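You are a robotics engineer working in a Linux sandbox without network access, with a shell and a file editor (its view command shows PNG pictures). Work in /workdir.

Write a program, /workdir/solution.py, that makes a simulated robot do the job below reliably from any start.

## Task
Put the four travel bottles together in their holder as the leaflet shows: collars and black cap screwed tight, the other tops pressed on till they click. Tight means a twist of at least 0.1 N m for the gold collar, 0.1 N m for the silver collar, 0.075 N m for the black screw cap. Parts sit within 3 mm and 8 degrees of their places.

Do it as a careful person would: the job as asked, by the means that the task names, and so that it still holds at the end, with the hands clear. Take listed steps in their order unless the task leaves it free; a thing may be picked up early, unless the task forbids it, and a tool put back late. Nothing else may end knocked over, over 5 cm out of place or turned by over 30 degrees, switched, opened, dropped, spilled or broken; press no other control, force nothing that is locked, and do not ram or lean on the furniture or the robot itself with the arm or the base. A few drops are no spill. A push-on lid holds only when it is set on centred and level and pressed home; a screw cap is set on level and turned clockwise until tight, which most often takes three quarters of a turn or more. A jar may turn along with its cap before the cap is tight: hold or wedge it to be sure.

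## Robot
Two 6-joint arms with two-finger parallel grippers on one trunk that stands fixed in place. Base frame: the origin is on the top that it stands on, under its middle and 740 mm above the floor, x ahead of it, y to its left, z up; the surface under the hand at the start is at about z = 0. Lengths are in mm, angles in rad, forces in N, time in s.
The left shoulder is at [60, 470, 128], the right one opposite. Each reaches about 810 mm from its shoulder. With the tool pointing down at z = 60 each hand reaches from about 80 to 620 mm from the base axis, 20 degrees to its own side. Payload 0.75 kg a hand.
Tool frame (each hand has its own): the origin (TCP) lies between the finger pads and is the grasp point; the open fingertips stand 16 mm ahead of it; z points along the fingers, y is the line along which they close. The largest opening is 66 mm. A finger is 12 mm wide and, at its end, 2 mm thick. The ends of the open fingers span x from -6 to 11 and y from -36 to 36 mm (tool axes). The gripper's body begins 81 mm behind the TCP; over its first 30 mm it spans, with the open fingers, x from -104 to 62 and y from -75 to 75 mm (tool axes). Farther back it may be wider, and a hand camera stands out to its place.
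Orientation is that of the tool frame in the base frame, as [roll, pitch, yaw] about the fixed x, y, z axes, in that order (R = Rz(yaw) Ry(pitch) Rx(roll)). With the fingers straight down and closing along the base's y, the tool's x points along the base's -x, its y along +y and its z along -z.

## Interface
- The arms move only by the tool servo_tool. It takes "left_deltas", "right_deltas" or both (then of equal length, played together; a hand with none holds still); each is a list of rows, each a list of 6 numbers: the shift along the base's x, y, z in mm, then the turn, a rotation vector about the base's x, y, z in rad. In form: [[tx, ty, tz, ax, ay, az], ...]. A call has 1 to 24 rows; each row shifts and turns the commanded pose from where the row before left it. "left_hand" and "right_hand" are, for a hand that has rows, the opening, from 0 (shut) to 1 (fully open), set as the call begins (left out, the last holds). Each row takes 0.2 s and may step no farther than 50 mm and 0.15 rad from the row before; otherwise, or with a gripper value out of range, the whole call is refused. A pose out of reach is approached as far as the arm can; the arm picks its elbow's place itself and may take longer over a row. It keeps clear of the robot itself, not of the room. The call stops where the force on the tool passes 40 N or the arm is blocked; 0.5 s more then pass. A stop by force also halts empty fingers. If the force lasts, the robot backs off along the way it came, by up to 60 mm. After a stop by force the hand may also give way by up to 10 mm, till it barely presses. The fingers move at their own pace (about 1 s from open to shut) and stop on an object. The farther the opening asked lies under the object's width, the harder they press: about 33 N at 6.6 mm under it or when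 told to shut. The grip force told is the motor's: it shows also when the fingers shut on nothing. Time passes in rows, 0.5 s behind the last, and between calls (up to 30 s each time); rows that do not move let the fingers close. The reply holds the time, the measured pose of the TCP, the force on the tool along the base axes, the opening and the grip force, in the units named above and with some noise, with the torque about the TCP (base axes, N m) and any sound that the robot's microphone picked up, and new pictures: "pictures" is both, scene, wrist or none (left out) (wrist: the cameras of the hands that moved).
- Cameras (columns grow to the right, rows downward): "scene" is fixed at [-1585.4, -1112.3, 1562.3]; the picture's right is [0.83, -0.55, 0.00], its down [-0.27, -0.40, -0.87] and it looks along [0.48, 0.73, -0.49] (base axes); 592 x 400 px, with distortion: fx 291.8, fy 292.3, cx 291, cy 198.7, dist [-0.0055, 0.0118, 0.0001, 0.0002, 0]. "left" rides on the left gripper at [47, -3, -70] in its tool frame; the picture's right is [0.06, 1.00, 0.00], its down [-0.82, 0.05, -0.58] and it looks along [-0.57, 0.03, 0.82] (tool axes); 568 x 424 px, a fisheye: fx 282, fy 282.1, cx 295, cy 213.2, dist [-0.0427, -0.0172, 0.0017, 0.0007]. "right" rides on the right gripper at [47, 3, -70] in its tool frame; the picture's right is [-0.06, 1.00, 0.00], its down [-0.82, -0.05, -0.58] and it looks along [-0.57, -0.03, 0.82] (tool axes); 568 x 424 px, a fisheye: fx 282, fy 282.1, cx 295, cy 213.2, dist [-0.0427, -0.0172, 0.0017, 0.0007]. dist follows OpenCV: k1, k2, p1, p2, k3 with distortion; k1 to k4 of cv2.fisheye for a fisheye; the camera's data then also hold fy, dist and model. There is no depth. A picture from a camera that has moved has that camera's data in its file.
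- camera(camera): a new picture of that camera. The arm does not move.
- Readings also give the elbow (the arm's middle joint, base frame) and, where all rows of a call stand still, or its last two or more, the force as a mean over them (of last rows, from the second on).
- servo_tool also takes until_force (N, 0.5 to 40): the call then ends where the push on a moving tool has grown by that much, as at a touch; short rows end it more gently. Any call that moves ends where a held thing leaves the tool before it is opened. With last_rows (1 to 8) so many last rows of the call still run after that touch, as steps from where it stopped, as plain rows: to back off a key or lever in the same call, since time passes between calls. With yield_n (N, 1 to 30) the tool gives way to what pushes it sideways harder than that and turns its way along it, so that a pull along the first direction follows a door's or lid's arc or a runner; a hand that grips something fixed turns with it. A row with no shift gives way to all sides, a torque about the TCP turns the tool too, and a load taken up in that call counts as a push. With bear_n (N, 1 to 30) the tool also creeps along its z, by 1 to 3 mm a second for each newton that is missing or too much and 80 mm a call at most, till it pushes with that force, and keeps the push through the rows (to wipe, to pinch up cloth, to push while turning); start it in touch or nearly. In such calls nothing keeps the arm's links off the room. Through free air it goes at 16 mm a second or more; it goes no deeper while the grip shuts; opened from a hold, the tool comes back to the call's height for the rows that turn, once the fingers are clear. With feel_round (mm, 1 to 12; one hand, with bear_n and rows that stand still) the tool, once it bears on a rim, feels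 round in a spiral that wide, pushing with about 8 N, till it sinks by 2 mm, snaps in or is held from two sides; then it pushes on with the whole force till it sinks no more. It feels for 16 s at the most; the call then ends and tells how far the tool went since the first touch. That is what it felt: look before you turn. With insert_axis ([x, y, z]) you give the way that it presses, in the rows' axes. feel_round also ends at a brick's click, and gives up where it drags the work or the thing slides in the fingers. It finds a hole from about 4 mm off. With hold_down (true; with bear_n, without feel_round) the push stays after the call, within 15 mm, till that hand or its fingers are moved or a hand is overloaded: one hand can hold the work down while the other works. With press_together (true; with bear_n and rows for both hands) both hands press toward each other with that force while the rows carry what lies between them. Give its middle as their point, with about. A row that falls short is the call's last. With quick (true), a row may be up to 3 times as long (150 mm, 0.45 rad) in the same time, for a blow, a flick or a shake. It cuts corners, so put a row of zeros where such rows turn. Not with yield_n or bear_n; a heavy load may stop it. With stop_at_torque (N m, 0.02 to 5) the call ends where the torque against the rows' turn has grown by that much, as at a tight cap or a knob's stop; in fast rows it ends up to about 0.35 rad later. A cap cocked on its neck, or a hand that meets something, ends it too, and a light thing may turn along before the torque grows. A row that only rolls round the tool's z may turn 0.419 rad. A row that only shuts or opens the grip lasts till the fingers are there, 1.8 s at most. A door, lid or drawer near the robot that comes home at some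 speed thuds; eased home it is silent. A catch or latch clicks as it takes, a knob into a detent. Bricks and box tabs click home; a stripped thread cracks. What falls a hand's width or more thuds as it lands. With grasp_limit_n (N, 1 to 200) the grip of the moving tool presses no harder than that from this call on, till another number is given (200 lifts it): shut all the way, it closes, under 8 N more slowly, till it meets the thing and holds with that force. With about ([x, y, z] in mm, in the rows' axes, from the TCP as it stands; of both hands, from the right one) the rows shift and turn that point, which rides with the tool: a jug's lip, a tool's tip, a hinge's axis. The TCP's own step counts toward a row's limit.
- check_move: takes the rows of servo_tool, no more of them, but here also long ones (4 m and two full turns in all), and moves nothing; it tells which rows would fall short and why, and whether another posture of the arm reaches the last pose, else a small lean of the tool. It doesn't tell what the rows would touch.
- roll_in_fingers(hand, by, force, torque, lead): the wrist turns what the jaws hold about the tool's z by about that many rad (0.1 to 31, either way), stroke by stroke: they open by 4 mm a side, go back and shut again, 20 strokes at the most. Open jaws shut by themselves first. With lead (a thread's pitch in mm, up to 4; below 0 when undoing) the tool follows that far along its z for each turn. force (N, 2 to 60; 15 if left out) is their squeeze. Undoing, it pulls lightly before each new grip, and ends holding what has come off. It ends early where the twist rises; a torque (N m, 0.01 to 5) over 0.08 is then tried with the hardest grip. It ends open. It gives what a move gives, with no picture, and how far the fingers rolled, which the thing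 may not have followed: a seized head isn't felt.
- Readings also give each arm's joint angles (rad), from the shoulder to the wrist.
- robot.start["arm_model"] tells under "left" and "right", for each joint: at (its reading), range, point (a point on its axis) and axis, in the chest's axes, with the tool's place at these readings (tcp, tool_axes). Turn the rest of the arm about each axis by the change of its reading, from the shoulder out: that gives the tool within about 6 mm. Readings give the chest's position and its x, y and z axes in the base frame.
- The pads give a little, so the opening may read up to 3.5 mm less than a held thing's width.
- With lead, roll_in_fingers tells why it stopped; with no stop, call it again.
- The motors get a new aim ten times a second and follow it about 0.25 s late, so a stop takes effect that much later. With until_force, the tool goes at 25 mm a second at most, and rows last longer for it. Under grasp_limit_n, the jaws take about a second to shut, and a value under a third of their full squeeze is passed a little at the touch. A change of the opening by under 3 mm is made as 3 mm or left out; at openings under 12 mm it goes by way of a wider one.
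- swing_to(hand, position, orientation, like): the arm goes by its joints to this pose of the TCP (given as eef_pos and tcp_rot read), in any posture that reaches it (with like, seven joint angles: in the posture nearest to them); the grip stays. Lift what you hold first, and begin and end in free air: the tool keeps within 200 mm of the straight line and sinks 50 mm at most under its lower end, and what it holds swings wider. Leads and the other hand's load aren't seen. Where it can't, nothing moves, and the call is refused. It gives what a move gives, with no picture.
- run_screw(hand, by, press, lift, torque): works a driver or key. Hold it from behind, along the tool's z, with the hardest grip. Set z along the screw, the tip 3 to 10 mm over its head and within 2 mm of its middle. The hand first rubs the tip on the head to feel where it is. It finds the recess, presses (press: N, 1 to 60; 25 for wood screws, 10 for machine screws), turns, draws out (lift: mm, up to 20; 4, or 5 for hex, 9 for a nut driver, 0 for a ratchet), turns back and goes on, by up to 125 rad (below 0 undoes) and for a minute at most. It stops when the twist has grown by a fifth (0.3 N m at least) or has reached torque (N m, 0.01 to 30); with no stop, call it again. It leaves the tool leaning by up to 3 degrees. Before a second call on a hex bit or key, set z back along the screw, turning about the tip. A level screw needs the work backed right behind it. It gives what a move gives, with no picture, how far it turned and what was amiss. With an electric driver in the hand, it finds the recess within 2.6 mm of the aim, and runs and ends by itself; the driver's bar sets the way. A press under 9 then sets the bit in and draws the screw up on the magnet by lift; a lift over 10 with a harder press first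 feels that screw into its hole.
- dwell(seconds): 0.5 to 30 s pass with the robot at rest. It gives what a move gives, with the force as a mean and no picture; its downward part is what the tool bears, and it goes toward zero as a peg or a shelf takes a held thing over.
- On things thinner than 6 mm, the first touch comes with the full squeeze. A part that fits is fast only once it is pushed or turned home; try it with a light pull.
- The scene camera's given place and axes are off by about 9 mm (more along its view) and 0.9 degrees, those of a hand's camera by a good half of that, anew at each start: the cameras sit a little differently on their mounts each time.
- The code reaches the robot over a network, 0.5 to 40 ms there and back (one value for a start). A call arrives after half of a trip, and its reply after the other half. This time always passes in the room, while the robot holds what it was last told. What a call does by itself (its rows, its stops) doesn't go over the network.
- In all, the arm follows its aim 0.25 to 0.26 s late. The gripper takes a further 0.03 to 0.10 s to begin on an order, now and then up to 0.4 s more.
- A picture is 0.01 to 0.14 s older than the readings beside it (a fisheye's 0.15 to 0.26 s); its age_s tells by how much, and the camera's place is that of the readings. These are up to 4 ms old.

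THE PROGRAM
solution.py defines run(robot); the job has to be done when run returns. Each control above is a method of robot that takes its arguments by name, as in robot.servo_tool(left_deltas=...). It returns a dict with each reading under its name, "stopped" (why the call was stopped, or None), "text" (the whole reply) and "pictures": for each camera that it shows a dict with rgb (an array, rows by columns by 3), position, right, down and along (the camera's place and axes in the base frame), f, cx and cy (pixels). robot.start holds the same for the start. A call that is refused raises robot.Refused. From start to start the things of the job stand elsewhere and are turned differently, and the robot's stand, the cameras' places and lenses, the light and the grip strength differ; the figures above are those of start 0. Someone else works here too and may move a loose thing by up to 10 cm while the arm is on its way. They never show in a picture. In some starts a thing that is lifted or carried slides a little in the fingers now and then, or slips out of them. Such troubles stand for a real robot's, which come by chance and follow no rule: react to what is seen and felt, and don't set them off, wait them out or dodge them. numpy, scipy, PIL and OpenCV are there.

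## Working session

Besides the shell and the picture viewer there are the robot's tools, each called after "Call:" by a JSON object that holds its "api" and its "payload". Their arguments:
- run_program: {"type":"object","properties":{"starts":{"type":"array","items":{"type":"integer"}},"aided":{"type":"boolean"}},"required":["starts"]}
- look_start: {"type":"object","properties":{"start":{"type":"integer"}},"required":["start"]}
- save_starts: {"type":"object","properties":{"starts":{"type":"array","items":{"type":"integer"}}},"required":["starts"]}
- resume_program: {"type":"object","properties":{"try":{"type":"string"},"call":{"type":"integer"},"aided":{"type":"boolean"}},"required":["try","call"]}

Start 0 reads:
time_s: 0.0
left_eef_pos: [337.2, 103.1, 244.1]
left_tcp_rot: [3.125, -0.016, 3.133]
left_ft_force: [0.4, -0.3, 0.2]
left_moment: [0.04, 0.03, 0.02]
left_opening: 65.9
left_finger_force: 0.0
left_joint angles: [0.923, 0.396, 0.0, 0.967, 0.002, 1.803, 0.915]
left_elbow: [163.1, 334.0, 381.9]
right_eef_pos: [309.8, -169.3, 284.3]
right_tcp_rot: [-3.126, -0.014, -3.136]
right_ft_force: [0.1, -0.1, -0.7]
right_moment: [0.05, -0.02, 0.04]
right_opening: 65.9
right_finger_force: 0.0
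right_joint angles: [0.878, 0.148, 0.0, 1.194, 0.0, 1.82, 0.869]
right_elbow: [126.0, -390.9, 416.0]
chest position: [-0.0, -0.0, 127.9]
chest axes: [[1.0, -0.0004, 0.0], [0.0004, 1.0, 0.0], [0.0, 0.0, 1.0]]
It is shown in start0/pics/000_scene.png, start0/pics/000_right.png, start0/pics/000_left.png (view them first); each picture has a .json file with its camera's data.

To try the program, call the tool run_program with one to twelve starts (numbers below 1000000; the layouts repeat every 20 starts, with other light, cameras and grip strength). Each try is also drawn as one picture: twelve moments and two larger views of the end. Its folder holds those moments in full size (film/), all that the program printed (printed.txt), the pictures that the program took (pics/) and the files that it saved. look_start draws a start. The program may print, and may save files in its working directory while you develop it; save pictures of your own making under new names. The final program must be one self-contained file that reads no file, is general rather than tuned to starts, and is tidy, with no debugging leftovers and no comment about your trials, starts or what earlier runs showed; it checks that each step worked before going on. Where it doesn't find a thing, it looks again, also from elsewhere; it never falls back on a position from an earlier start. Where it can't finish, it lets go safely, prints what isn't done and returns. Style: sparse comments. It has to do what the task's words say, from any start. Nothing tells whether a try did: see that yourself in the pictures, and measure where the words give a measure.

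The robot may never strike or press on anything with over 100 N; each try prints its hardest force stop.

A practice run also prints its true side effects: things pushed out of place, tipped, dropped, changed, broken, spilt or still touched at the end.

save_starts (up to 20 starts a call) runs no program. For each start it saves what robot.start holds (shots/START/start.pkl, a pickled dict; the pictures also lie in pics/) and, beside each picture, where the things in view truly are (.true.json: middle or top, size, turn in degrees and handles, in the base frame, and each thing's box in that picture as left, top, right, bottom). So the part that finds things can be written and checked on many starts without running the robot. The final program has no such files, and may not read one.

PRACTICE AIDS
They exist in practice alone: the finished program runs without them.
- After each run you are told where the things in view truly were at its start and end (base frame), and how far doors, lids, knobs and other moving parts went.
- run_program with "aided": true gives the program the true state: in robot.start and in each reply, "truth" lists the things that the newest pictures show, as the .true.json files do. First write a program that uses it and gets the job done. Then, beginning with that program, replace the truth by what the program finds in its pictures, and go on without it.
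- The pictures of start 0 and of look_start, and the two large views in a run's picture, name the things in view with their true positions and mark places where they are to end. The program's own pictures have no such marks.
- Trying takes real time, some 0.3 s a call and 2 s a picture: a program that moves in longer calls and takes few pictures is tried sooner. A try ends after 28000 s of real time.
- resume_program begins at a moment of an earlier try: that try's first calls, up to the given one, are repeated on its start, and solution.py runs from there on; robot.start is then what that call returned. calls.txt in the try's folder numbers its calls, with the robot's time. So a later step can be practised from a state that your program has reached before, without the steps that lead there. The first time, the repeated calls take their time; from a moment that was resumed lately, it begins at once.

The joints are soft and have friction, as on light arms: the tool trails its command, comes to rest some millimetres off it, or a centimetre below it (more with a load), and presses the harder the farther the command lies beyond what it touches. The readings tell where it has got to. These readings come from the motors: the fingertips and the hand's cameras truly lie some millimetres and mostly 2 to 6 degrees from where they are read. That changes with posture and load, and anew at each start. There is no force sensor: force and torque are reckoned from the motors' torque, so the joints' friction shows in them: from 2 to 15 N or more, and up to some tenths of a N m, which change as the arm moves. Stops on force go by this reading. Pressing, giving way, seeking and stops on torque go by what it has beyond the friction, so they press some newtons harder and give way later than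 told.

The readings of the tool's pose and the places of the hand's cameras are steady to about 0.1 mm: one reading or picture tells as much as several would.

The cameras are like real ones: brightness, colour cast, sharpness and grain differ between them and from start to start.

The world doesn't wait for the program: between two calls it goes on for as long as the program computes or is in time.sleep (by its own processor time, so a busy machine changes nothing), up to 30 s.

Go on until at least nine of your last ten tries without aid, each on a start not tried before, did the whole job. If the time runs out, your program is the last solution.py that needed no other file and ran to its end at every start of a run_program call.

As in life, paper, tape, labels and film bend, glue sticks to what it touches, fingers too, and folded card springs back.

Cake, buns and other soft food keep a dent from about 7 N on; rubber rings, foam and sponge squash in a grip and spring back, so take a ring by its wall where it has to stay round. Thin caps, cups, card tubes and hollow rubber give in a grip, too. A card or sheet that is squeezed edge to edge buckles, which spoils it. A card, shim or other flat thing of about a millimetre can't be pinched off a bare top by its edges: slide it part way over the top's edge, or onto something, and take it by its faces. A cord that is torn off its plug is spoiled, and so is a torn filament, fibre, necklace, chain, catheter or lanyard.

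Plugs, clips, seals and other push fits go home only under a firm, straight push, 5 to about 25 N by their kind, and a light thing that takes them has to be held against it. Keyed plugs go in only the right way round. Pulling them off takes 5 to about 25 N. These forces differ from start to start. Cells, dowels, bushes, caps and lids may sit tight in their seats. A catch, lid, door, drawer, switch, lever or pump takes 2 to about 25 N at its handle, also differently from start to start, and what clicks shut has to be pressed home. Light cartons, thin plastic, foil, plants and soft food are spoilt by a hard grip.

```bash
cd /workdir; ls -laR . | head -60; cat start0/pics/*.json; nproc; free -g; python3 -V
```

```text
.:
total 16
drwxr-xr-x  4 agent agent 4096 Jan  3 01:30 .
drwxr-xr-x 22 root  root  4096 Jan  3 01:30 ..
drwxr-xr-x  2 agent agent 4096 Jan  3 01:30 pics
drwxr-xr-x  3 agent agent 4096 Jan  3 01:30 start0

./pics:
total 8
drwxr-xr-x 2 agent agent 4096 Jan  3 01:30 .
drwxr-xr-x 4 agent agent 4096 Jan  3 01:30 ..

./start0:
total 12
drwxr-xr-x 3 agent agent 4096 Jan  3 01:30 .
drwxr-xr-x 4 agent agent 4096 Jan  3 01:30 ..
drwxr-xr-x 2 agent agent 4096 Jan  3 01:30 pics

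./start0/pics:
total 992
drwxr-xr-x 2 agent agent   4096 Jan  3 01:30 .
drwxr-xr-x 3 agent agent   4096 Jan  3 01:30 ..
-rw-r--r-- 1 agent agent    270 Jan  1  1970 000_left.json
-rw-r--r-- 1 agent agent 285805 Jan  1  1970 000_left.png
-rw-r--r-- 1 agent agent    275 Jan  1  1970 000_right.json
-rw-r--r-- 1 agent agent 303011 Jan  1  1970 000_right.png
-rw-r--r-- 1 agent agent    277 Jan  1  1970 000_scene.json
-rw-r--r-- 1 agent agent 401477 Jan  1  1970 000_scene.png
{"position": [289.8, 99.8, 314.5], "right": [-0.0518, 0.9985, 0.0187], "down": [0.8256, 0.0323, 0.5633], "along": [0.5619, 0.0447, -0.826], "f": 282.0, "cx": 295.0, "cy": 213.2, "fy": 282.1, "dist": [-0.0427, -0.0172, 0.0017, 0.0007], "model": "fisheye", "age_s": 0.208}{"position": [263.6, -165.2, 355.1], "right": [0.0534, 0.9984, -0.0157], "down": [0.8246, -0.0353, 0.5645], "along": [0.5631, -0.0431, -0.8253], "f": 282.0, "cx": 295.0, "cy": 213.2, "fy": 282.1, "dist": [-0.0427, -0.0172, 0.0017, 0.0007], "model": "fisheye", "age_s": 0.197}{"position": [-1585.4, -1112.3, 1562.3], "right": [0.8331, -0.5531, 0.0], "down": [-0.2685, -0.4045, -0.8742], "along": [0.4835, 0.7283, -0.4855], "f": 291.8, "cx": 291.0, "cy": 198.7, "fy": 292.3, "dist": [-0.0055, 0.0118, 0.0001, 0.0002, 0], "model": "radial", "age_s": 0.02}2
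               total        used        free      shared  buff/cache   available
Mem:               3           0           3           0           0           3
Swap:              0           0           0
Python 3.13.15
```

View /workdir/start0/pics/000_scene.png

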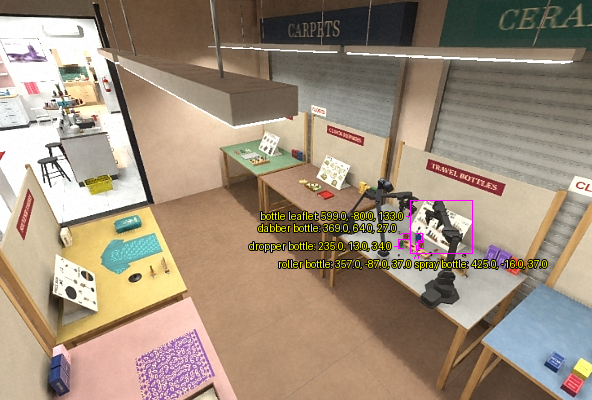

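View /workdir/start0/pics/000_right.png

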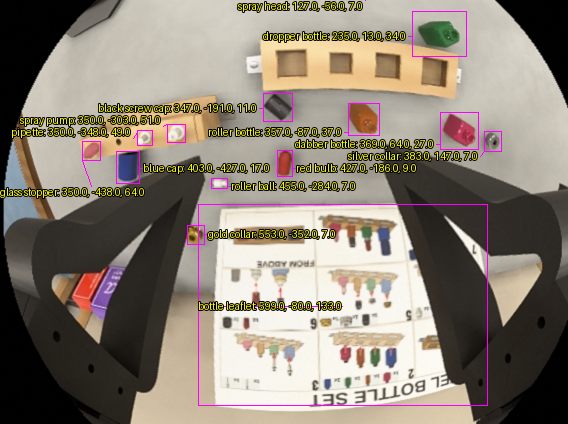

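View /workdir/start0/pics/000_left.png

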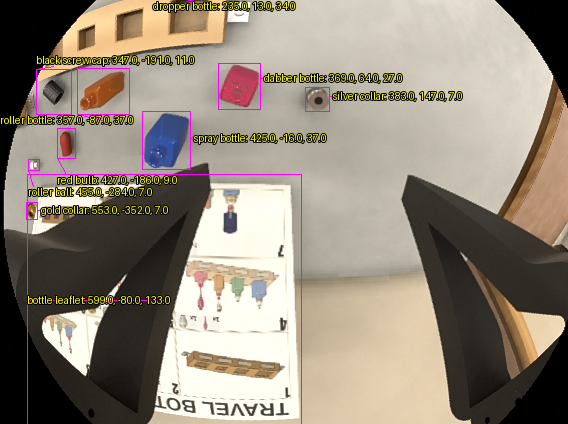

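Call:
{"api": "save_starts", "payload": {"starts": [0,1,2,3,4,5,6,7,8,9,10,11,12,13,14,15,16,17,18,19]}}

```text
shots/0: start.pkl, pics/000_scene.true.json, pics/000_right.true.json, pics/000_left.true.json
shots/1: start.pkl, pics/000_scene.true.json, pics/000_right.true.json, pics/000_left.true.json
shots/2: start.pkl, pics/000_scene.true.json, pics/000_right.true.json, pics/000_left.true.json
shots/3: start.pkl, pics/000_scene.true.json, pics/000_right.true.json, pics/000_left.true.json
shots/4: start.pkl, pics/000_scene.true.json, pics/000_right.true.json, pics/000_left.true.json
shots/5: start.pkl, pics/000_scene.true.json, pics/000_right.true.json, pics/000_left.true.json
shots/6: start.pkl, pics/000_scene.true.json, pics/000_right.true.json, pics/000_left.true.json
shots/7: start.pkl, pics/000_scene.true.json, pics/000_right.true.json, pics/000_left.true.json
shots/8: start.pkl, pics/000_scene.true.json, pics/000_right.true.json, pics/000_left.true.json
shots/9: start.pkl, pics/000_scene.true.json, pics/000_right.true.json, pics/000_left.true.json
shots/10: start.pkl, pics/000_scene.true.json, pics/000_right.true.json, pics/000_left.true.json
shots/11: start.pkl, pics/000_scene.true.json, pics/000_right.true.json, pics/000_left.true.json
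shots/12: start.pkl, pics/000_scene.true.json, pics/000_right.true.json, pics/000_left.true.json
shots/13: start.pkl, pics/000_scene.true.json, pics/000_right.true.json, pics/000_left.true.json
shots/14: start.pkl, pics/000_scene.true.json, pics/000_right.true.json, pics/000_left.true.json
shots/15: start.pkl, pics/000_scene.true.json, pics/000_right.true.json, pics/000_left.true.json
shots/16: start.pkl, pics/000_scene.true.json, pics/000_right.true.json, pics/000_left.true.json
shots/17: start.pkl, pics/000_scene.true.json, pics/000_right.true.json, pics/000_left.true.json
shots/18: start.pkl, pics/000_scene.true.json, pics/000_right.true.json, pics/000_left.true.json
shots/19: start.pkl, pics/000_scene.true.json, pics/000_right.true.json, pics/000_left.true.json
```

```bash
cd /workdir; ls -R shots/0; for f in shots/0/pics/*.true.json; do echo $f; cat $f; echo; done; python3 -c "
import pickle
d=pickle.load(open('shots/0/start.pkl','rb'))
for k,v in d.items():
    if k=='pictures':
        for c,p in v.items(): print(c,{a:(b if a!='rgb' else b.shape) for a,b in p.items()})
    else: print(k,v)
"; pip list 2>/dev/null
```

```text
shots/0:
pics
start.pkl

shots/0/pics:
000_left.json
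000_left.png
000_left.true.json
000_right.json
000_right.png
000_right.true.json
000_scene.json
000_scene.png
000_scene.true.json
shots/0/pics/000_left.true.json
{"time_s": 0.0, "things": [{"name": "spray bottle", "centre": [425.0, -16.0, 37.0], "size": [36.0, 36.0, 74.0], "yaw": 166.0, "tilt": 0, "foot_top_z": [0.0, 74.0], "box": [142, 111, 190, 169]}, {"name": "dropper bottle", "centre": [235.0, 13.0, 34.0], "size": [30.0, 30.0, 68.0], "yaw": 124.0, "tilt": 0, "foot_top_z": [0.0, 68.0], "box": [153, -61, 231, -4]}, {"name": "roller bottle", "centre": [357.0, -87.0, 37.0], "size": [24.0, 24.0, 74.0], "yaw": -92.0, "tilt": 0, "foot_top_z": [0.0, 74.0], "box": [77, 68, 129, 114]}, {"name": "dabber bottle", "centre": [369.0, 64.0, 27.0], "size": [32.0, 32.0, 54.0], "yaw": -19.0, "tilt": 0, "foot_top_z": [0.0, 54.0], "box": [218, 63, 260, 109]}, {"name": "spray pump", "centre": [350.0, -303.0, 51.0], "size": [18.0, 18.0, 86.0], "yaw": -90.0, "tilt": 0, "foot_top_z": [8.0, 94.0]}, {"name": "pipette", "centre": [350.0, -348.0, 49.0], "size": [15.0, 15.0, 74.0], "yaw": -90.0, "tilt": 0, "foot_top_z": [12.0, 86.0]}, {"name": "gold collar", "centre": [553.0, -352.0, 7.0], "size": [33.0, 33.0, 14.0], "yaw": 139.0, "tilt": 0, "foot_top_z": [0.0, 14.0], "box": [26, 202, 37, 219]}, {"name": "spray head", "centre": [127.0, -56.0, 7.0], "size": [14.0, 14.0, 14.0], "yaw": -122.0, "tilt": 0, "foot_top_z": [0.0, 14.0]}, {"name": "blue cap", "centre": [403.0, -427.0, 17.0], "size": [34.0, 34.0, 46.0], "yaw": 68.0, "tilt": 90, "foot_top_z": [-5.0, 39.0]}, {"name": "silver collar", "centre": [383.0, 147.0, 7.0], "size": [24.0, 24.0, 14.0], "yaw": -143.0, "tilt": 0, "foot_top_z": [0.0, 14.0], "box": [305, 87, 329, 111]}, {"name": "red bulb", "centre": [427.0, -186.0, 9.0], "size": [18.0, 18.0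, 33.0], "yaw": -10.0, "tilt": 88, "foot_top_z": [-1.0, 19.0], "box": [57, 128, 75, 158]}, {"name": "roller ball", "centre": [455.0, -284.0, 7.0], "size": [14.0, 14.0, 23.0], "yaw": -92.0, "tilt": 90, "foot_top_z": [0.0, 14.0], "box": [28, 159, 39, 170]}, {"name": "black screw cap", "centre": [347.0, -191.0, 11.0], "size": [22.0, 22.0, 30.0], "yaw": -135.0, "tilt": 90, "foot_top_z": [0.0, 22.0], "box": [36, 69, 71, 114]}, {"name": "glass stopper", "centre": [350.0, -438.0, 64.0], "size": [18.0, 18.0, 72.0], "yaw": -90.0, "tilt": 0, "foot_top_z": [28.0, 100.0]}, {"name": "bottle leaflet", "centre": [599.0, -80.0, 133.0], "size": [420.0, 193.0, 265.0], "yaw": -90.0, "tilt": 0, "foot_top_z": [0.0, 265.0], "box": [27, 174, 301, 430]}]}
shots/0/pics/000_right.true.json
{"time_s": 0.0, "things": [{"name": "spray bottle", "centre": [425.0, -16.0, 37.0], "size": [36.0, 36.0, 74.0], "yaw": 166.0, "tilt": 0, "foot_top_z": [0.0, 74.0]}, {"name": "dropper bottle", "centre": [235.0, 13.0, 34.0], "size": [30.0, 30.0, 68.0], "yaw": 124.0, "tilt": 0, "foot_top_z": [0.0, 68.0], "box": [412, 11, 466, 56]}, {"name": "roller bottle", "centre": [357.0, -87.0, 37.0], "size": [24.0, 24.0, 74.0], "yaw": -92.0, "tilt": 0, "foot_top_z": [0.0, 74.0], "box": [348, 103, 379, 135]}, {"name": "dabber bottle", "centre": [369.0, 64.0, 27.0], "size": [32.0, 32.0, 54.0], "yaw": -19.0, "tilt": 0, "foot_top_z": [0.0, 54.0], "box": [440, 112, 478, 149]}, {"name": "spray pump", "centre": [350.0, -303.0, 51.0], "size": [18.0, 18.0, 86.0], "yaw": -90.0, "tilt": 0, "foot_top_z": [8.0, 94.0], "box": [167, 124, 185, 142]}, {"name": "pipette", "centre": [350.0, -348.0, 49.0], "size": [15.0, 15.0, 74.0], "yaw": -90.0, "tilt": 0, "foot_top_z": [12.0, 86.0], "box": [137, 130, 152, 145]}, {"name": "gold collar", "centre":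 [553.0, -352.0, 7.0], "size": [33.0, 33.0, 14.0], "yaw": 139.0, "tilt": 0, "foot_top_z": [0.0, 14.0], "box": [187, 225, 204, 244]}, {"name": "spray head", "centre": [127.0, -56.0, 7.0], "size": [14.0, 14.0, 14.0], "yaw": -122.0, "tilt": 0, "foot_top_z": [0.0, 14.0], "box": [369, -51, 389, -36]}, {"name": "blue cap", "centre": [403.0, -427.0, 17.0], "size": [34.0, 34.0, 46.0], "yaw": 68.0, "tilt": 90, "foot_top_z": [-5.0, 39.0], "box": [116, 151, 139, 183]}, {"name": "silver collar", "centre": [383.0, 147.0, 7.0], "size": [24.0, 24.0, 14.0], "yaw": -143.0, "tilt": 0, "foot_top_z": [0.0, 14.0], "box": [484, 131, 501, 151]}, {"name": "red bulb", "centre": [427.0, -186.0, 9.0], "size": [18.0, 18.0, 33.0], "yaw": -10.0, "tilt": 88, "foot_top_z": [-1.0, 19.0], "box": [277, 150, 292, 176]}, {"name": "roller ball", "centre": [455.0, -284.0, 7.0], "size": [14.0, 14.0, 23.0], "yaw": -92.0, "tilt": 90, "foot_top_z": [0.0, 14.0], "box": [211, 178, 227, 188]}, {"name": "black screw cap", "centre": [347.0, -191.0, 11.0], "size": [22.0, 22.0, 30.0], "yaw": -135.0, "tilt": 90, "foot_top_z": [0.0, 22.0], "box": [263, 93, 292, 121]}, {"name": "glass stopper", "centre": [350.0, -438.0, 64.0], "size": [18.0, 18.0, 72.0], "yaw": -90.0, "tilt": 0, "foot_top_z": [28.0, 100.0], "box": [82, 141, 100, 160]}, {"name": "bottle leaflet", "centre": [599.0, -80.0, 133.0], "size": [420.0, 193.0, 265.0], "yaw": -90.0, "tilt": 0, "foot_top_z": [0.0, 265.0], "box": [198, 204, 487, 405]}]}
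shots/0/pics/000_scene.true.json
{"time_s": 0.0, "things": [{"name": "spray bottle", "centre": [425.0, -16.0, 37.0], "size": [36.0, 36.0, 74.0], "yaw": 166.0, "tilt": 0, "foot_top_z": [0.0, 74.0], "box": [415, 233, 422, 242]}, {"name": "dropper bottle", "centre": [235.0, 13.0, 34.0], "size": [30.0, 30.0, 68.0], "yaw": 124.0, "tilt": 0, "foot_top_z": [0.0, 68.0], "box": [398, 239, 403, 248]}, {"name": "roller bottle", "centre": [357.0, -87.0, 37.0], "size": [24.0, 24.0, 74.0], "yaw": -92.0, "tilt": 0, "foot_top_z": [0.0, 74.0], "box": [418, 240, 423, 248]}, {"name": "dabber bottle", "centre": [369.0, 64.0, 27.0], "size": [32.0, 32.0, 54.0], "yaw": -19.0, "tilt": 0, "foot_top_z": [0.0, 54.0], "box": [403, 233, 409, 239]}, {"name": "spray pump", "centre": [350.0, -303.0, 51.0], "size": [18.0, 18.0, 86.0], "yaw": -90.0, "tilt": 0, "foot_top_z": [8.0, 94.0]}, {"name": "pipette", "centre": [350.0, -348.0, 49.0], "size": [15.0, 15.0, 74.0], "yaw": -90.0, "tilt": 0, "foot_top_z": [12.0, 86.0]}, {"name": "gold collar", "centre": [553.0, -352.0, 7.0], "size": [33.0, 33.0, 14.0], "yaw": 139.0, "tilt": 0, "foot_top_z": [0.0, 14.0]}, {"name": "spray head", "centre": [127.0, -56.0, 7.0], "size": [14.0, 14.0, 14.0], "yaw": -122.0, "tilt": 0, "foot_top_z": [0.0, 14.0]}, {"name": "blue cap", "centre": [403.0, -427.0, 17.0], "size": [34.0, 34.0, 46.0], "yaw": 68.0, "tilt": 90, "foot_top_z": [-5.0, 39.0]}, {"name": "silver collar", "centre": [383.0, 147.0, 7.0], "size": [24.0, 24.0, 14.0], "yaw": -143.0, "tilt": 0, "foot_top_z": [0.0, 14.0]}, {"name": "red bulb", "centre": [427.0, -186.0, 9.0], "size": [18.0, 18.0, 33.0], "yaw": -10.0, "tilt": 88, "foot_top_z": [-1.0, 19.0]}, {"name": "roller ball", "centre": [455.0, -284.0, 7.0], "size": [14.0, 14.0, 23.0], "yaw": -92.0, "tilt": 90, "foot_top_z":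 [0.0, 14.0]}, {"name": "black screw cap", "centre": [347.0, -191.0, 11.0], "size": [22.0, 22.0, 30.0], "yaw": -135.0, "tilt": 90, "foot_top_z": [0.0, 22.0]}, {"name": "glass stopper", "centre": [350.0, -438.0, 64.0], "size": [18.0, 18.0, 72.0], "yaw": -90.0, "tilt": 0, "foot_top_z": [28.0, 100.0]}, {"name": "bottle leaflet", "centre": [599.0, -80.0, 133.0], "size": [420.0, 193.0, 265.0], "yaw": -90.0, "tilt": 0, "foot_top_z": [0.0, 265.0], "box": [410, 200, 472, 253]}]}
stopped None
text time_s: 0.0
left_eef_pos: [337.2, 103.1, 244.1]
left_tcp_rot: [3.125, -0.016, 3.133]
left_ft_force: [0.4, -0.3, 0.2]
left_moment: [0.04, 0.03, 0.02]
left_opening: 65.9
left_finger_force: 0.0
left_joint angles: [0.923, 0.396, 0.0, 0.967, 0.002, 1.803, 0.915]
left_elbow: [163.1, 334.0, 381.9]
right_eef_pos: [309.8, -169.3, 284.3]
right_tcp_rot: [-3.126, -0.014, -3.136]
right_ft_force: [0.1, -0.1, -0.7]
right_moment: [0.05, -0.02, 0.04]
right_opening: 65.9
right_finger_force: 0.0
right_joint angles: [0.878, 0.148, 0.0, 1.194, 0.0, 1.82, 0.869]
right_elbow: [126.0, -390.9, 416.0]
chest position: [-0.0, -0.0, 127.9]
chest axes: [[1.0, -0.0004, 0.0], [0.0004, 1.0, 0.0], [0.0, 0.0, 1.0]]
time_s 0.0
left_eef_pos [337.2, 103.1, 244.1]
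left_tcp_rot [3.125, -0.016, 3.133]
left_ft_force [0.4, -0.3, 0.2]
left_moment [0.04, 0.03, 0.02]
left_opening 65.9
left_finger_force 0.0
left_joint angles [0.923, 0.396, 0.0, 0.967, 0.002, 1.803, 0.915]
left_elbow [163.1, 334.0, 381.9]
right_eef_pos [309.8, -169.3, 284.3]
right_tcp_rot [-3.126, -0.014, -3.136]
right_ft_force [0.1, -0.1, -0.7]
right_moment [0.05, -0.02, 0.04]
right_opening 65.9
right_finger_force 0.0
right_joint angles [0.878, 0.148, 0.0, 1.194, 0.0, 1.82, 0.869]
right_elbow [126.0, -390.9, 416.0]
chest position [-0.0, -0.0, 127.9]
chest axes [[1.0, -0.0004, 0.0], [0.0004, 1.0, 0.0], [0.0, 0.0, 1.0]]
scene {'position': array([-1585.4, -1112.3,  1562.3]), 'right': array([ 0.8331, -0.5531,  0.    ]), 'down': array([-0.2685, -0.4045, -0.8742]), 'along': array([ 0.4835,  0.7283, -0.4855]), 'f': 291.8, 'cx': 291.0, 'cy': 198.7, 'fy': 292.3, 'dist': array([-0.0055,  0.0118,  0.0001,  0.0002,  0.    ]), 'model': 'radial', 'age_s': 0.02, 'rgb': (400, 592, 3)}
right {'position': array([ 263.6, -165.2,  355.1]), 'right': array([ 0.0534,  0.9984, -0.0157]), 'down': array([ 0.8246, -0.0353,  0.5645]), 'along': array([ 0.5631, -0.0431, -0.8253]), 'f': 282.0, 'cx': 295.0, 'cy': 213.2, 'fy': 282.1, 'dist': array([-0.0427, -0.0172,  0.0017,  0.0007]), 'model': 'fisheye', 'age_s': 0.197, 'rgb': (424, 568, 3)}
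left {'position': array([289.8,  99.8, 314.5]), 'right': array([-0.0518,  0.9985,  0.0187]), 'down': array([0.8256, 0.0323, 0.5633]), 'along': array([ 0.5619,  0.0447, -0.826 ]), 'f': 282.0, 'cx': 295.0, 'cy': 213.2, 'fy': 282.1, 'dist': array([-0.0427, -0.0172,  0.0017,  0.0007]), 'model': 'fisheye', 'age_s': 0.208, 'rgb': (424, 568, 3)}
arm_model {'left': {'at': [0.92293, 0.39602, 0.0, 0.96656, 0.00209, 1.80223, 0.9149], 'range': [[-3.05433, 3.05433], [-1.81514, 1.22173], [0.0, 0.0], [0.03491, 3.10669], [-3.05433, 3.05433], [-1.8326, 2.19911], [-3.05433, 3.05433]], 'point': [[60.0, 470.0, -48.0], [60.0, 470.0, 0.0], [60.0, 470.0, 0.0], [163.0, 333.9, 253.9], [281.1, 177.9, 295.2], [340.1, 99.9, 315.9], [338.5, 101.7, 211.2]], 'axis': [[0.0, 0.0, -1.0], [0.7974, 0.6035, 0.0], [0.0, 0.0, 0.0], [0.7974, 0.6035, 0.0], [-0.5904, 0.7801, -0.2068], [0.7976, 0.6032, -0.002], [0.0156, -0.0173, 0.9997]], 'slides': [False, False, False, False, False, False, False], 'tcp': [337.1, 103.3, 116.2], 'tool_axes': [[-0.9999, 0.0075, 0.0149], [0.0078, 0.9998, 0.0171], [-0.0148, 0.0173, -0.9997]]}, 'right': {'at': [0.87703, 0.14783, 0.0, 1.19433, 0.0007, 1.82038, 0.86987], 'range': [[-3.05433, 3.05433], [-1.81514, 1.22173], [0.0, 0.0], [0.03491, 3.10669], [-3.05433, 3.05433], [-1.8326, 2.19911], [-3.05433, 3.05433]], 'point': [[60.0, -470.0, -48.0], [60.0, -470.0, 0.0], [60.0, -470.0, 0.0], [125.9, -390.7, 288.0], [250.5, -241.0, 333.3], [312.8, -166.1, 356.0], [311.3, -167.7, 251.2]], 'axis': [[0.0, 0.0, 1.0], [-0.7689, 0.6394, 0.0], [0.0, 0.0, 0.0], [-0.7689, 0.6394, 0.0], [0.6228, 0.7489, 0.2266], [-0.769, 0.6393, 0.0008], [-0.014, -0.0157, -0.9998]], 'slides': [False, False, False, False, False, False, False], 'tcp': [310.0, -169.2, 156.3], 'tool_axes': [[-0.9999, -0.0064, 0.0134], [-0.0067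, 0.9999, -0.0156], [-0.0132, -0.0157, -0.9998]]}}
```

```bash
cd /workdir; python3 -c "
import json,pickle
import numpy, scipy, cv2, PIL
print(numpy.__version__, scipy.__version__, cv2.__version__, PIL.__version__)
for s in range(20):
    d={}
    for c in ['left','right','scene']:
        for t in json.load(open(f'shots/{s}/pics/000_{c}.true.json'))['things']: d[t['name']]=t
    p=pickle.load(open(f'shots/{s}/start.pkl','rb'))
    print('---',s,p['left_eef_pos'],p['right_eef_pos'],p['chest position'],p['arm_model']['left']['point'][1],p['arm_model']['right']['point'][1], p['pictures']['left']['rgb'].shape, p['pictures']['left']['f'])
    for n,t in d.items(): print('  %-16s'%n,t['centre'],t['size'],t['yaw'],t['tilt'])
" | head -150; which gcc g++ cc; python3 -c "import matplotlib"; python3 -c "import torch"; python3 -c "import mujoco"; python3 -c "import numba"
```

```text
2.3.5 1.16.1 4.12.0 12.3.0
--- 0 [337.2, 103.1, 244.1] [309.8, -169.3, 284.3] [-0.0, -0.0, 127.9] [60.0, 470.0, 0.0] [60.0, -470.0, 0.0] (424, 568, 3) 282.0
  spray bottle     [425.0, -16.0, 37.0] [36.0, 36.0, 74.0] 166.0 0
  dropper bottle   [235.0, 13.0, 34.0] [30.0, 30.0, 68.0] 124.0 0
  roller bottle    [357.0, -87.0, 37.0] [24.0, 24.0, 74.0] -92.0 0
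  dabber bottle    [369.0, 64.0, 27.0] [32.0, 32.0, 54.0] -19.0 0
  spray pump       [350.0, -303.0, 51.0] [18.0, 18.0, 86.0] -90.0 0
  pipette          [350.0, -348.0, 49.0] [15.0, 15.0, 74.0] -90.0 0
  gold collar      [553.0, -352.0, 7.0] [33.0, 33.0, 14.0] 139.0 0
  spray head       [127.0, -56.0, 7.0] [14.0, 14.0, 14.0] -122.0 0
  blue cap         [403.0, -427.0, 17.0] [34.0, 34.0, 46.0] 68.0 90
  silver collar    [383.0, 147.0, 7.0] [24.0, 24.0, 14.0] -143.0 0
  red bulb         [427.0, -186.0, 9.0] [18.0, 18.0, 33.0] -10.0 88
  roller ball      [455.0, -284.0, 7.0] [14.0, 14.0, 23.0] -92.0 90
  black screw cap  [347.0, -191.0, 11.0] [22.0, 22.0, 30.0] -135.0 90
  glass stopper    [350.0, -438.0, 64.0] [18.0, 18.0, 72.0] -90.0 0
  bottle leaflet   [599.0, -80.0, 133.0] [420.0, 193.0, 265.0] -90.0 0
--- 1 [329.2, 128.0, 248.6] [313.8, -161.4, 236.2] [-0.0, -0.0, 128.0] [60.0, 470.0, 0.0] [60.0, -470.0, 0.0] (424, 568, 3) 282.0
  spray bottle     [237.0, 236.0, 37.0] [36.0, 36.0, 74.0] 9.0 0
  dropper bottle   [324.0, 422.0, 34.0] [30.0, 30.0, 68.0] 172.0 0
  roller bottle    [450.0, 288.0, 37.0] [24.0, 24.0, 74.0] -4.0 0
  dabber bottle    [144.0, -2.0, 27.0] [32.0, 32.0, 54.0] 150.0 0
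  spray pump       [350.0, -153.0, 51.0] [18.0, 18.0, 86.0] -90.0 0
  pipette          [350.0, -198.0, 49.0] [15.0, 15.0, 74.0] -90.0 0
  gold collar      [129.0, 94.0, 7.0] [33.0, 33.0, 14.0] -98.0 0
  blue cap         [359.0, 56.0, 17.0] [34.0, 34.0, 46.0] -77.0 90
  silver collar    [436.0, -53.0, 7.0] [24.0, 24.0, 14.0] -11.0 0
  red bulb         [295.0, 356.0, 9.0] [18.0, 18.0, 33.0] 115.0 88
  roller ball      [259.0, -166.0, 7.0] [14.0, 14.0, 23.0] 84.0 90
  black screw cap  [125.0, -336.0, 11.0] [22.0, 22.0, 30.0] -167.0 90
  glass stopper    [350.0, -288.0, 64.0] [18.0, 18.0, 72.0] -90.0 0
  bottle leaflet   [603.0, -15.0, 133.0] [420.0, 193.0, 265.0] -89.0 0
  perfume box      [670.0, -340.0, 63.0] [70.0, 42.0, 125.0] -89.0 0
--- 2 [322.9, 142.3, 214.9] [329.4, -121.8, 214.8] [0.2, 0.3, 127.9] [60.0, 470.0, 0.0] [60.0, -470.0, 0.0] (424, 568, 3) 282.0
  spray bottle     [124.0, 193.0, 37.0] [36.0, 36.0, 74.0] 160.0 0
  dropper bottle   [123.0, -6.0, 34.0] [30.0, 30.0, 68.0] 22.0 0
  roller bottle    [375.0, 295.0, 37.0] [24.0, 24.0, 74.0] 6.0 0
  dabber bottle    [279.0, 296.0, 27.0] [32.0, 32.0, 54.0] 120.0 0
  spray pump       [300.0, -203.0, 51.0] [18.0, 18.0, 86.0] -90.0 0
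  pipette          [300.0, -248.0, 49.0] [15.0, 15.0, 74.0] -90.0 0
  gold collar      [227.0, -419.0, 7.0] [33.0, 33.0, 14.0] 127.0 0
  spray head       [265.0, -333.0, 7.0] [14.0, 14.0, 14.0] -33.0 0
  blue cap         [176.0, -305.0, 17.0] [34.0, 34.0, 46.0] -57.0 90
  silver collar    [373.0, 25.0, 7.0] [24.0, 24.0, 14.0] 80.0 0
  red bulb         [368.0, 104.0, 9.0] [18.0, 18.0, 33.0] -15.0 88
  roller ball      [173.0, -77.0, 7.0] [14.0, 14.0, 23.0] -85.0 90
  black screw cap  [403.0, -162.0, 11.0] [22.0, 22.0, 30.0] -134.0 90
  glass stopper    [300.0, -338.0, 64.0] [18.0, 18.0, 72.0] -90.0 0
  bottle leaflet   [540.0, 95.0, 133.0] [420.0, 193.0, 265.0] -93.0 0
  perfume box      [620.0, -390.0, 63.0] [70.0, 42.0, 125.0] -89.0 0
--- 3 [282.5, 214.7, 311.2] [283.2, -46.3, 268.5] [-0.2, 0.1, 127.9] [60.0, 470.0, 0.0] [60.0, -470.0, 0.0] (424, 568, 3) 282.0
  spray bottle     [343.0, 204.0, 37.0] [36.0, 36.0, 74.0] 26.0 0
  dropper bottle   [235.0, -44.0, 34.0] [30.0, 30.0, 68.0] -22.0 0
  roller bottle    [508.0, 406.0, 37.0] [24.0, 24.0, 74.0] 130.0 0
  dabber bottle    [97.0, 148.0, 27.0] [32.0, 32.0, 54.0] 44.0 0
  spray pump       [350.0, -153.0, 51.0] [18.0, 18.0, 86.0] -90.0 0
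  pipette          [350.0, -198.0, 49.0] [15.0, 15.0, 74.0] -90.0 0
  gold collar      [448.0, -223.0, 7.0] [33.0, 33.0, 14.0] 179.0 0
  spray head       [439.0, -22.0, 7.0] [14.0, 14.0, 14.0] 18.0 0
  blue cap         [240.0, -188.0, 17.0] [34.0, 34.0, 46.0] 11.0 90
  silver collar    [378.0, 37.0, 7.0] [24.0, 24.0, 14.0] 57.0 0
  red bulb         [442.0, 397.0, 9.0] [18.0, 18.0, 33.0] -149.0 88
  roller ball      [414.0, -235.0, 7.0] [14.0, 14.0, 23.0] 40.0 90
  black screw cap  [382.0, 104.0, 11.0] [22.0, 22.0, 30.0] 154.0 90
  glass stopper    [350.0, -288.0, 64.0] [18.0, 18.0, 72.0] -90.0 0
  bottle leaflet   [587.0, 50.0, 133.0] [420.0, 193.0, 265.0] -95.0 0
--- 4 [345.4, 235.0, 216.2] [343.2, -74.9, 213.9] [-0.2, -0.0, 128.1] [60.0, 470.0, 0.0] [60.0, -470.0, 0.0] (424, 568, 3) 282.0
  spray bottle     [427.0, 373.0, 37.0] [36.0, 36.0, 74.0] 100.0 0
  dropper bottle   [392.0, 34.0, 34.0] [30.0, 30.0, 68.0] 173.0 0
  roller bottle    [237.0, 369.0, 37.0] [24.0, 24.0, 74.0] -156.0 0
  dabber bottle    [244.0, 248.0, 27.0] [32.0, 32.0, 54.0] 168.0 0
  spray pump       [350.0, -153.0, 51.0] [18.0, 18.0, 86.0] -90.0 0
  pipette          [350.0, -198.0, 49.0] [15.0, 15.0, 74.0] -90.0 0
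  gold collar      [169.0, 28.0, 7.0] [33.0, 33.0, 14.0] 47.0 0
  blue cap         [450.0, -90.0, 17.0] [34.0, 34.0, 46.0] -35.0 90
  silver collar    [340.0, -42.0, 7.0] [24.0, 24.0, 14.0] 28.0 0
  red bulb         [409.0, 452.0, 9.0] [18.0, 18.0, 33.0] -78.0 88
  roller ball      [217.0, -39.0, 7.0] [14.0, 14.0, 23.0] 52.0 90
  black screw cap  [276.0, -333.0, 11.0] [22.0, 22.0, 30.0] -73.0 90
  glass stopper    [350.0, -288.0, 64.0] [18.0, 18.0, 72.0] -90.0 0
  bottle leaflet   [599.0, 70.0, 133.0] [420.0, 193.0, 265.0] -90.0 0
--- 5 [327.6, 131.3, 214.8] [314.1, -161.9, 268.6] [0.1, 0.0, 128.1] [60.0, 470.0, 0.0] [60.0, -470.0, 0.0] (424, 568, 3) 282.0
  spray bottle     [395.0, 60.0, 37.0] [36.0, 36.0, 74.0] -126.0 0
  dropper bottle   [187.0, 201.0, 34.0] [30.0, 30.0, 68.0] 22.0 0
  roller bottle    [149.0, 330.0, 37.0] [24.0, 24.0, 74.0] 144.0 0
  dabber bottle    [193.0, 26.0, 27.0] [32.0, 32.0, 54.0] -110.0 0
  spray pump       [350.0, -253.0, 51.0] [18.0, 18.0, 86.0] -90.0 0
  pipette          [350.0, -298.0, 49.0] [15.0, 15.0, 74.0] -90.0 0
  gold collar      [170.0, -27.0, 7.0] [33.0, 33.0, 14.0] 89.0 0
  spray head       [177.0, -143.0, 7.0] [14.0, 14.0, 14.0] -149.0 0
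  blue cap         [369.0, -156.0, 17.0] [34.0, 34.0, 46.0] 167.0 90
  silver collar    [306.0, 243.0, 7.0] [24.0, 24.0, 14.0] -10.0 0
  red bulb         [247.0, 181.0, 9.0] [18.0, 18.0, 33.0] -49.0 88
  roller ball      [247.0, -352.0, 7.0] [14.0, 14.0, 23.0] -45.0 90
  black screw cap  [496.0, -345.0, 11.0] [22.0, 22.0, 30.0] -32.0 90
  glass stopper    [350.0, -388.0, 64.0] [18.0, 18.0, 72.0] -90.0 0
  bottle leaflet   [573.0, -69.0, 133.0] [420.0, 193.0, 265.0] -87.0 0
--- 6 [367.6, 198.1, 214.8] [332.8, -111.7, 214.7] [-0.0, -0.0, 128.2] [60.0, 470.0, 0.0] [60.0, -470.0, 0.0] (424, 568, 3) 282.0
  spray bottle     [265.0, 157.0, 37.0] [36.0, 36.0, 74.0] -113.0 0
  dropper bottle   [86.0, 183.0, 34.0] [30.0, 30.0, 68.0] 123.0 0
  roller bottle    [304.0, -22.0, 37.0] [24.0, 24.0, 74.0] 84.0 0
  dabber bottle    [301.0, 44.0, 27.0] [32.0, 32.0, 54.0] -1.0 0
  spray pump       [300.0, -303.0, 51.0] [18.0, 18.0, 86.0] -90.0 0
  pipette          [300.0, -348.0, 49.0] [15.0, 15.0, 74.0] -90.0 0
  gold collar      [344.0, -226.0, 7.0] [33.0, 33.0, 14.0] -143.0 0
  spray head       [292.0, -94.0, 7.0] [14.0, 14.0, 14.0] -52.0 0
  blue cap         [167.0, -215.0, 17.0] [34.0, 34.0, 46.0] 140.0 90
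  silver collar    [311.0, 229.0, 7.0] [24.0, 24.0, 14.0] 138.0 0
  red bulb         [355.0, -67.0, 9.0] [18.0, 18.0, 33.0] -129.0 88
  roller ball      [174.0, -274.0, 7.0] [14.0, 14.0, 23.0] 47.0 90
  black screw cap  [157.0, -10.0, 11.0] [22.0, 22.0, 30.0] -95.0 90
  glass stopper    [300.0, -438.0, 64.0] [18.0, 18.0, 72.0] -90.0 0
  bottle leaflet   [518.0, 14.0, 133.0] [420.0, 193.0, 265.0] -86.0 0
--- 7 [342.0, 84.6, 213.5] [288.3, -206.0, 289.3] [0.0, 0.1, 127.9] [60.0, 470.0, 0.0] [60.0, -470.0, 0.0] (424, 568, 3) 282.0
  spray bottle     [295.0, 356.0, 37.0] [36.0, 36.0, 74.0] 131.0 0
  dropper bottle   [353.0, 4.0, 34.0] [30.0, 30.0, 68.0] -24.0 0
  roller bottle    [179.0, 307.0, 37.0] [24.0, 24.0, 74.0] -55.0 0
  dabber bottle    [239.0, -101.0, 27.0] [32.0, 32.0, 54.0] 12.0 0
  spray pump       [350.0, -253.0, 51.0] [18.0, 18.0, 86.0] -90.0 0
  pipette          [350.0, -298.0, 49.0] [15.0, 15.0, 74.0] -90.0 0
  gold collar      [225.0, -354.0, 7.0] [33.0, 33.0, 14.0] 102.0 0
  spray head       [392.0, -303.0, 7.0] [14.0, 14.0, 14.0] -63.0 0
  blue cap         [387.0, -195.0, 17.0] [34.0, 34.0, 46.0] 100.0 90
  silver collar    [178.0, -95.0, 7.0] [24.0, 24.0, 14.0] 170.0 0
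  red bulb         [239.0, 102.0, 9.0] [18.0, 18.0, 33.0] 158.0 88
  roller ball      [406.0, -94.0, 7.0] [14.0, 14.0, 23.0] -123.0 90
  black screw cap  [239.0, -43.0, 11.0] [22.0, 22.0, 30.0] 84.0 90
  glass stopper    [350.0, -388.0, 64.0] [18.0, 18.0, 72.0] -90.0 0
  bottle leaflet   [575.0, 5.0, 133.0] [420.0, 193.0, 265.0] -83.0 0
--- 8 [299.0, 190.1, 292.7] [341.7, -82.5, 213.9] [-0.0, -0.1, 128.0] [60.0, 470.0, 0.0] [60.0, -470.0, 0.0] (424, 568, 3) 282.0
  spray bottle     [199.0, 188.0, 37.0] [36.0, 36.0, 74.0] -68.0 0
  dropper bottle   [181.0, 358.0, 34.0] [30.0, 30.0, 68.0] -105.0 0
  roller bottle    [237.0, 64.0, 37.0] [24.0, 24.0, 74.0] -87.0 0
  dabber bottle    [376.0, 214.0, 27.0] [32.0, 32.0, 54.0] 151.0 0
  spray pump       [350.0, -253.0, 51.0] [18.0, 18.0, 86.0] -90.0 0
  pipette          [350.0, -298.0, 49.0] [15.0, 15.0, 74.0] -90.0 0
  gold collar      [355.0, 44.0, 7.0] [33.0, 33.0, 14.0] 55.0 0
  spray head       [220.0, -126.0, 7.0] [14.0, 14.0, 14.0] -124.0 0
  blue cap         [259.0, -253.0, 17.0] [34.0, 34.0, 46.0] 12.0 90
  silver collar    [421.0, 311.0, 7.0] [24.0, 24.0, 14.0] 65.0 0
  red bulb         [317.0, 166.0, 9.0] [18.0, 18.0, 33.0] 34.0 88
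  roller ball      [222.0, -102.0, 7.0] [14.0, 14.0, 23.0] 180.0 90
  black screw cap  [183.0, -405.0, 11.0] [22.0, 22.0, 30.0] 60.0 90
  glass stopper    [350.0, -388.0, 64.0] [18.0, 18.0, 72.0] -90.0 0
  bottle leaflet   [523.0, -36.0, 133.0] [420.0, 193.0, 265.0] -91.0 0
--- 9 [272.6, 226.3, 310.4] [349.6, -34.7, 212.5] [-0.0, 0.1, 127.9] [60.0, 470.0, 0.0] [60.0, -470.0, 0.0] (424, 568, 3) 282.0
  spray bottle     [264.0, 329.0, 37.0] [36.0, 36.0, 74.0] -110.0 0
  dropper bottle   [364.0, 298.0, 34.0] [30.0, 30.0, 68.0] -175.0 0
  roller bottle    [413.0, 318.0, 37.0] [24.0, 24.0, 74.0] 10.0 0
  dabber bottle    [342.0, 232.0, 27.0] [32.0, 32.0, 54.0] -107.0 0Exception ignored on flushing sys.stdout:
BrokenPipeError: [Errno 32] Broken pipe
which: no gcc in (/usr/local/sbin:/usr/local/bin:/usr/sbin:/usr/bin:/sbin:/bin)
which: no g++ in (/usr/local/sbin:/usr/local/bin:/usr/sbin:/usr/bin:/sbin:/bin)
which: no cc in (/usr/local/sbin:/usr/local/bin:/usr/sbin:/usr/bin:/sbin:/bin)
Traceback (most recent call last):
  File "<string>", line 1, in <module>
    import matplotlib
ModuleNotFoundError: No module named 'matplotlib'
Traceback (most recent call last):
  File "<string>", line 1, in <module>
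    import torch
ModuleNotFoundError: No module named 'torch'
Traceback (most recent call last):
  File "<string>", line 1, in <module>
    import numba
ModuleNotFoundError: No module named 'numba'
```

```bash
cd /workdir; python3 -c "
from PIL import Image
for k in range(5):
    W=Image.new('RGB',(568*4,424*2))
    for i in range(4):
        s=k*4+i
        W.paste(Image.open(f'shots/{s}/pics/000_left.png').rotate(180),(568*(i%2)*2,424*(i//2)))
        W.paste(Image.open(f'shots/{s}/pics/000_right.png').rotate(180),(568*((i%2)*2+1),424*(i//2)))
    W.save(f'/tmp/m{k}.png')
Image.open('shots/0/pics/000_right.png').rotate(180).crop((60,0,400,240)).resize((1360,960),Image.LANCZOS).save('/tmp/leaf.png')
"
```

```text
(no output)
```

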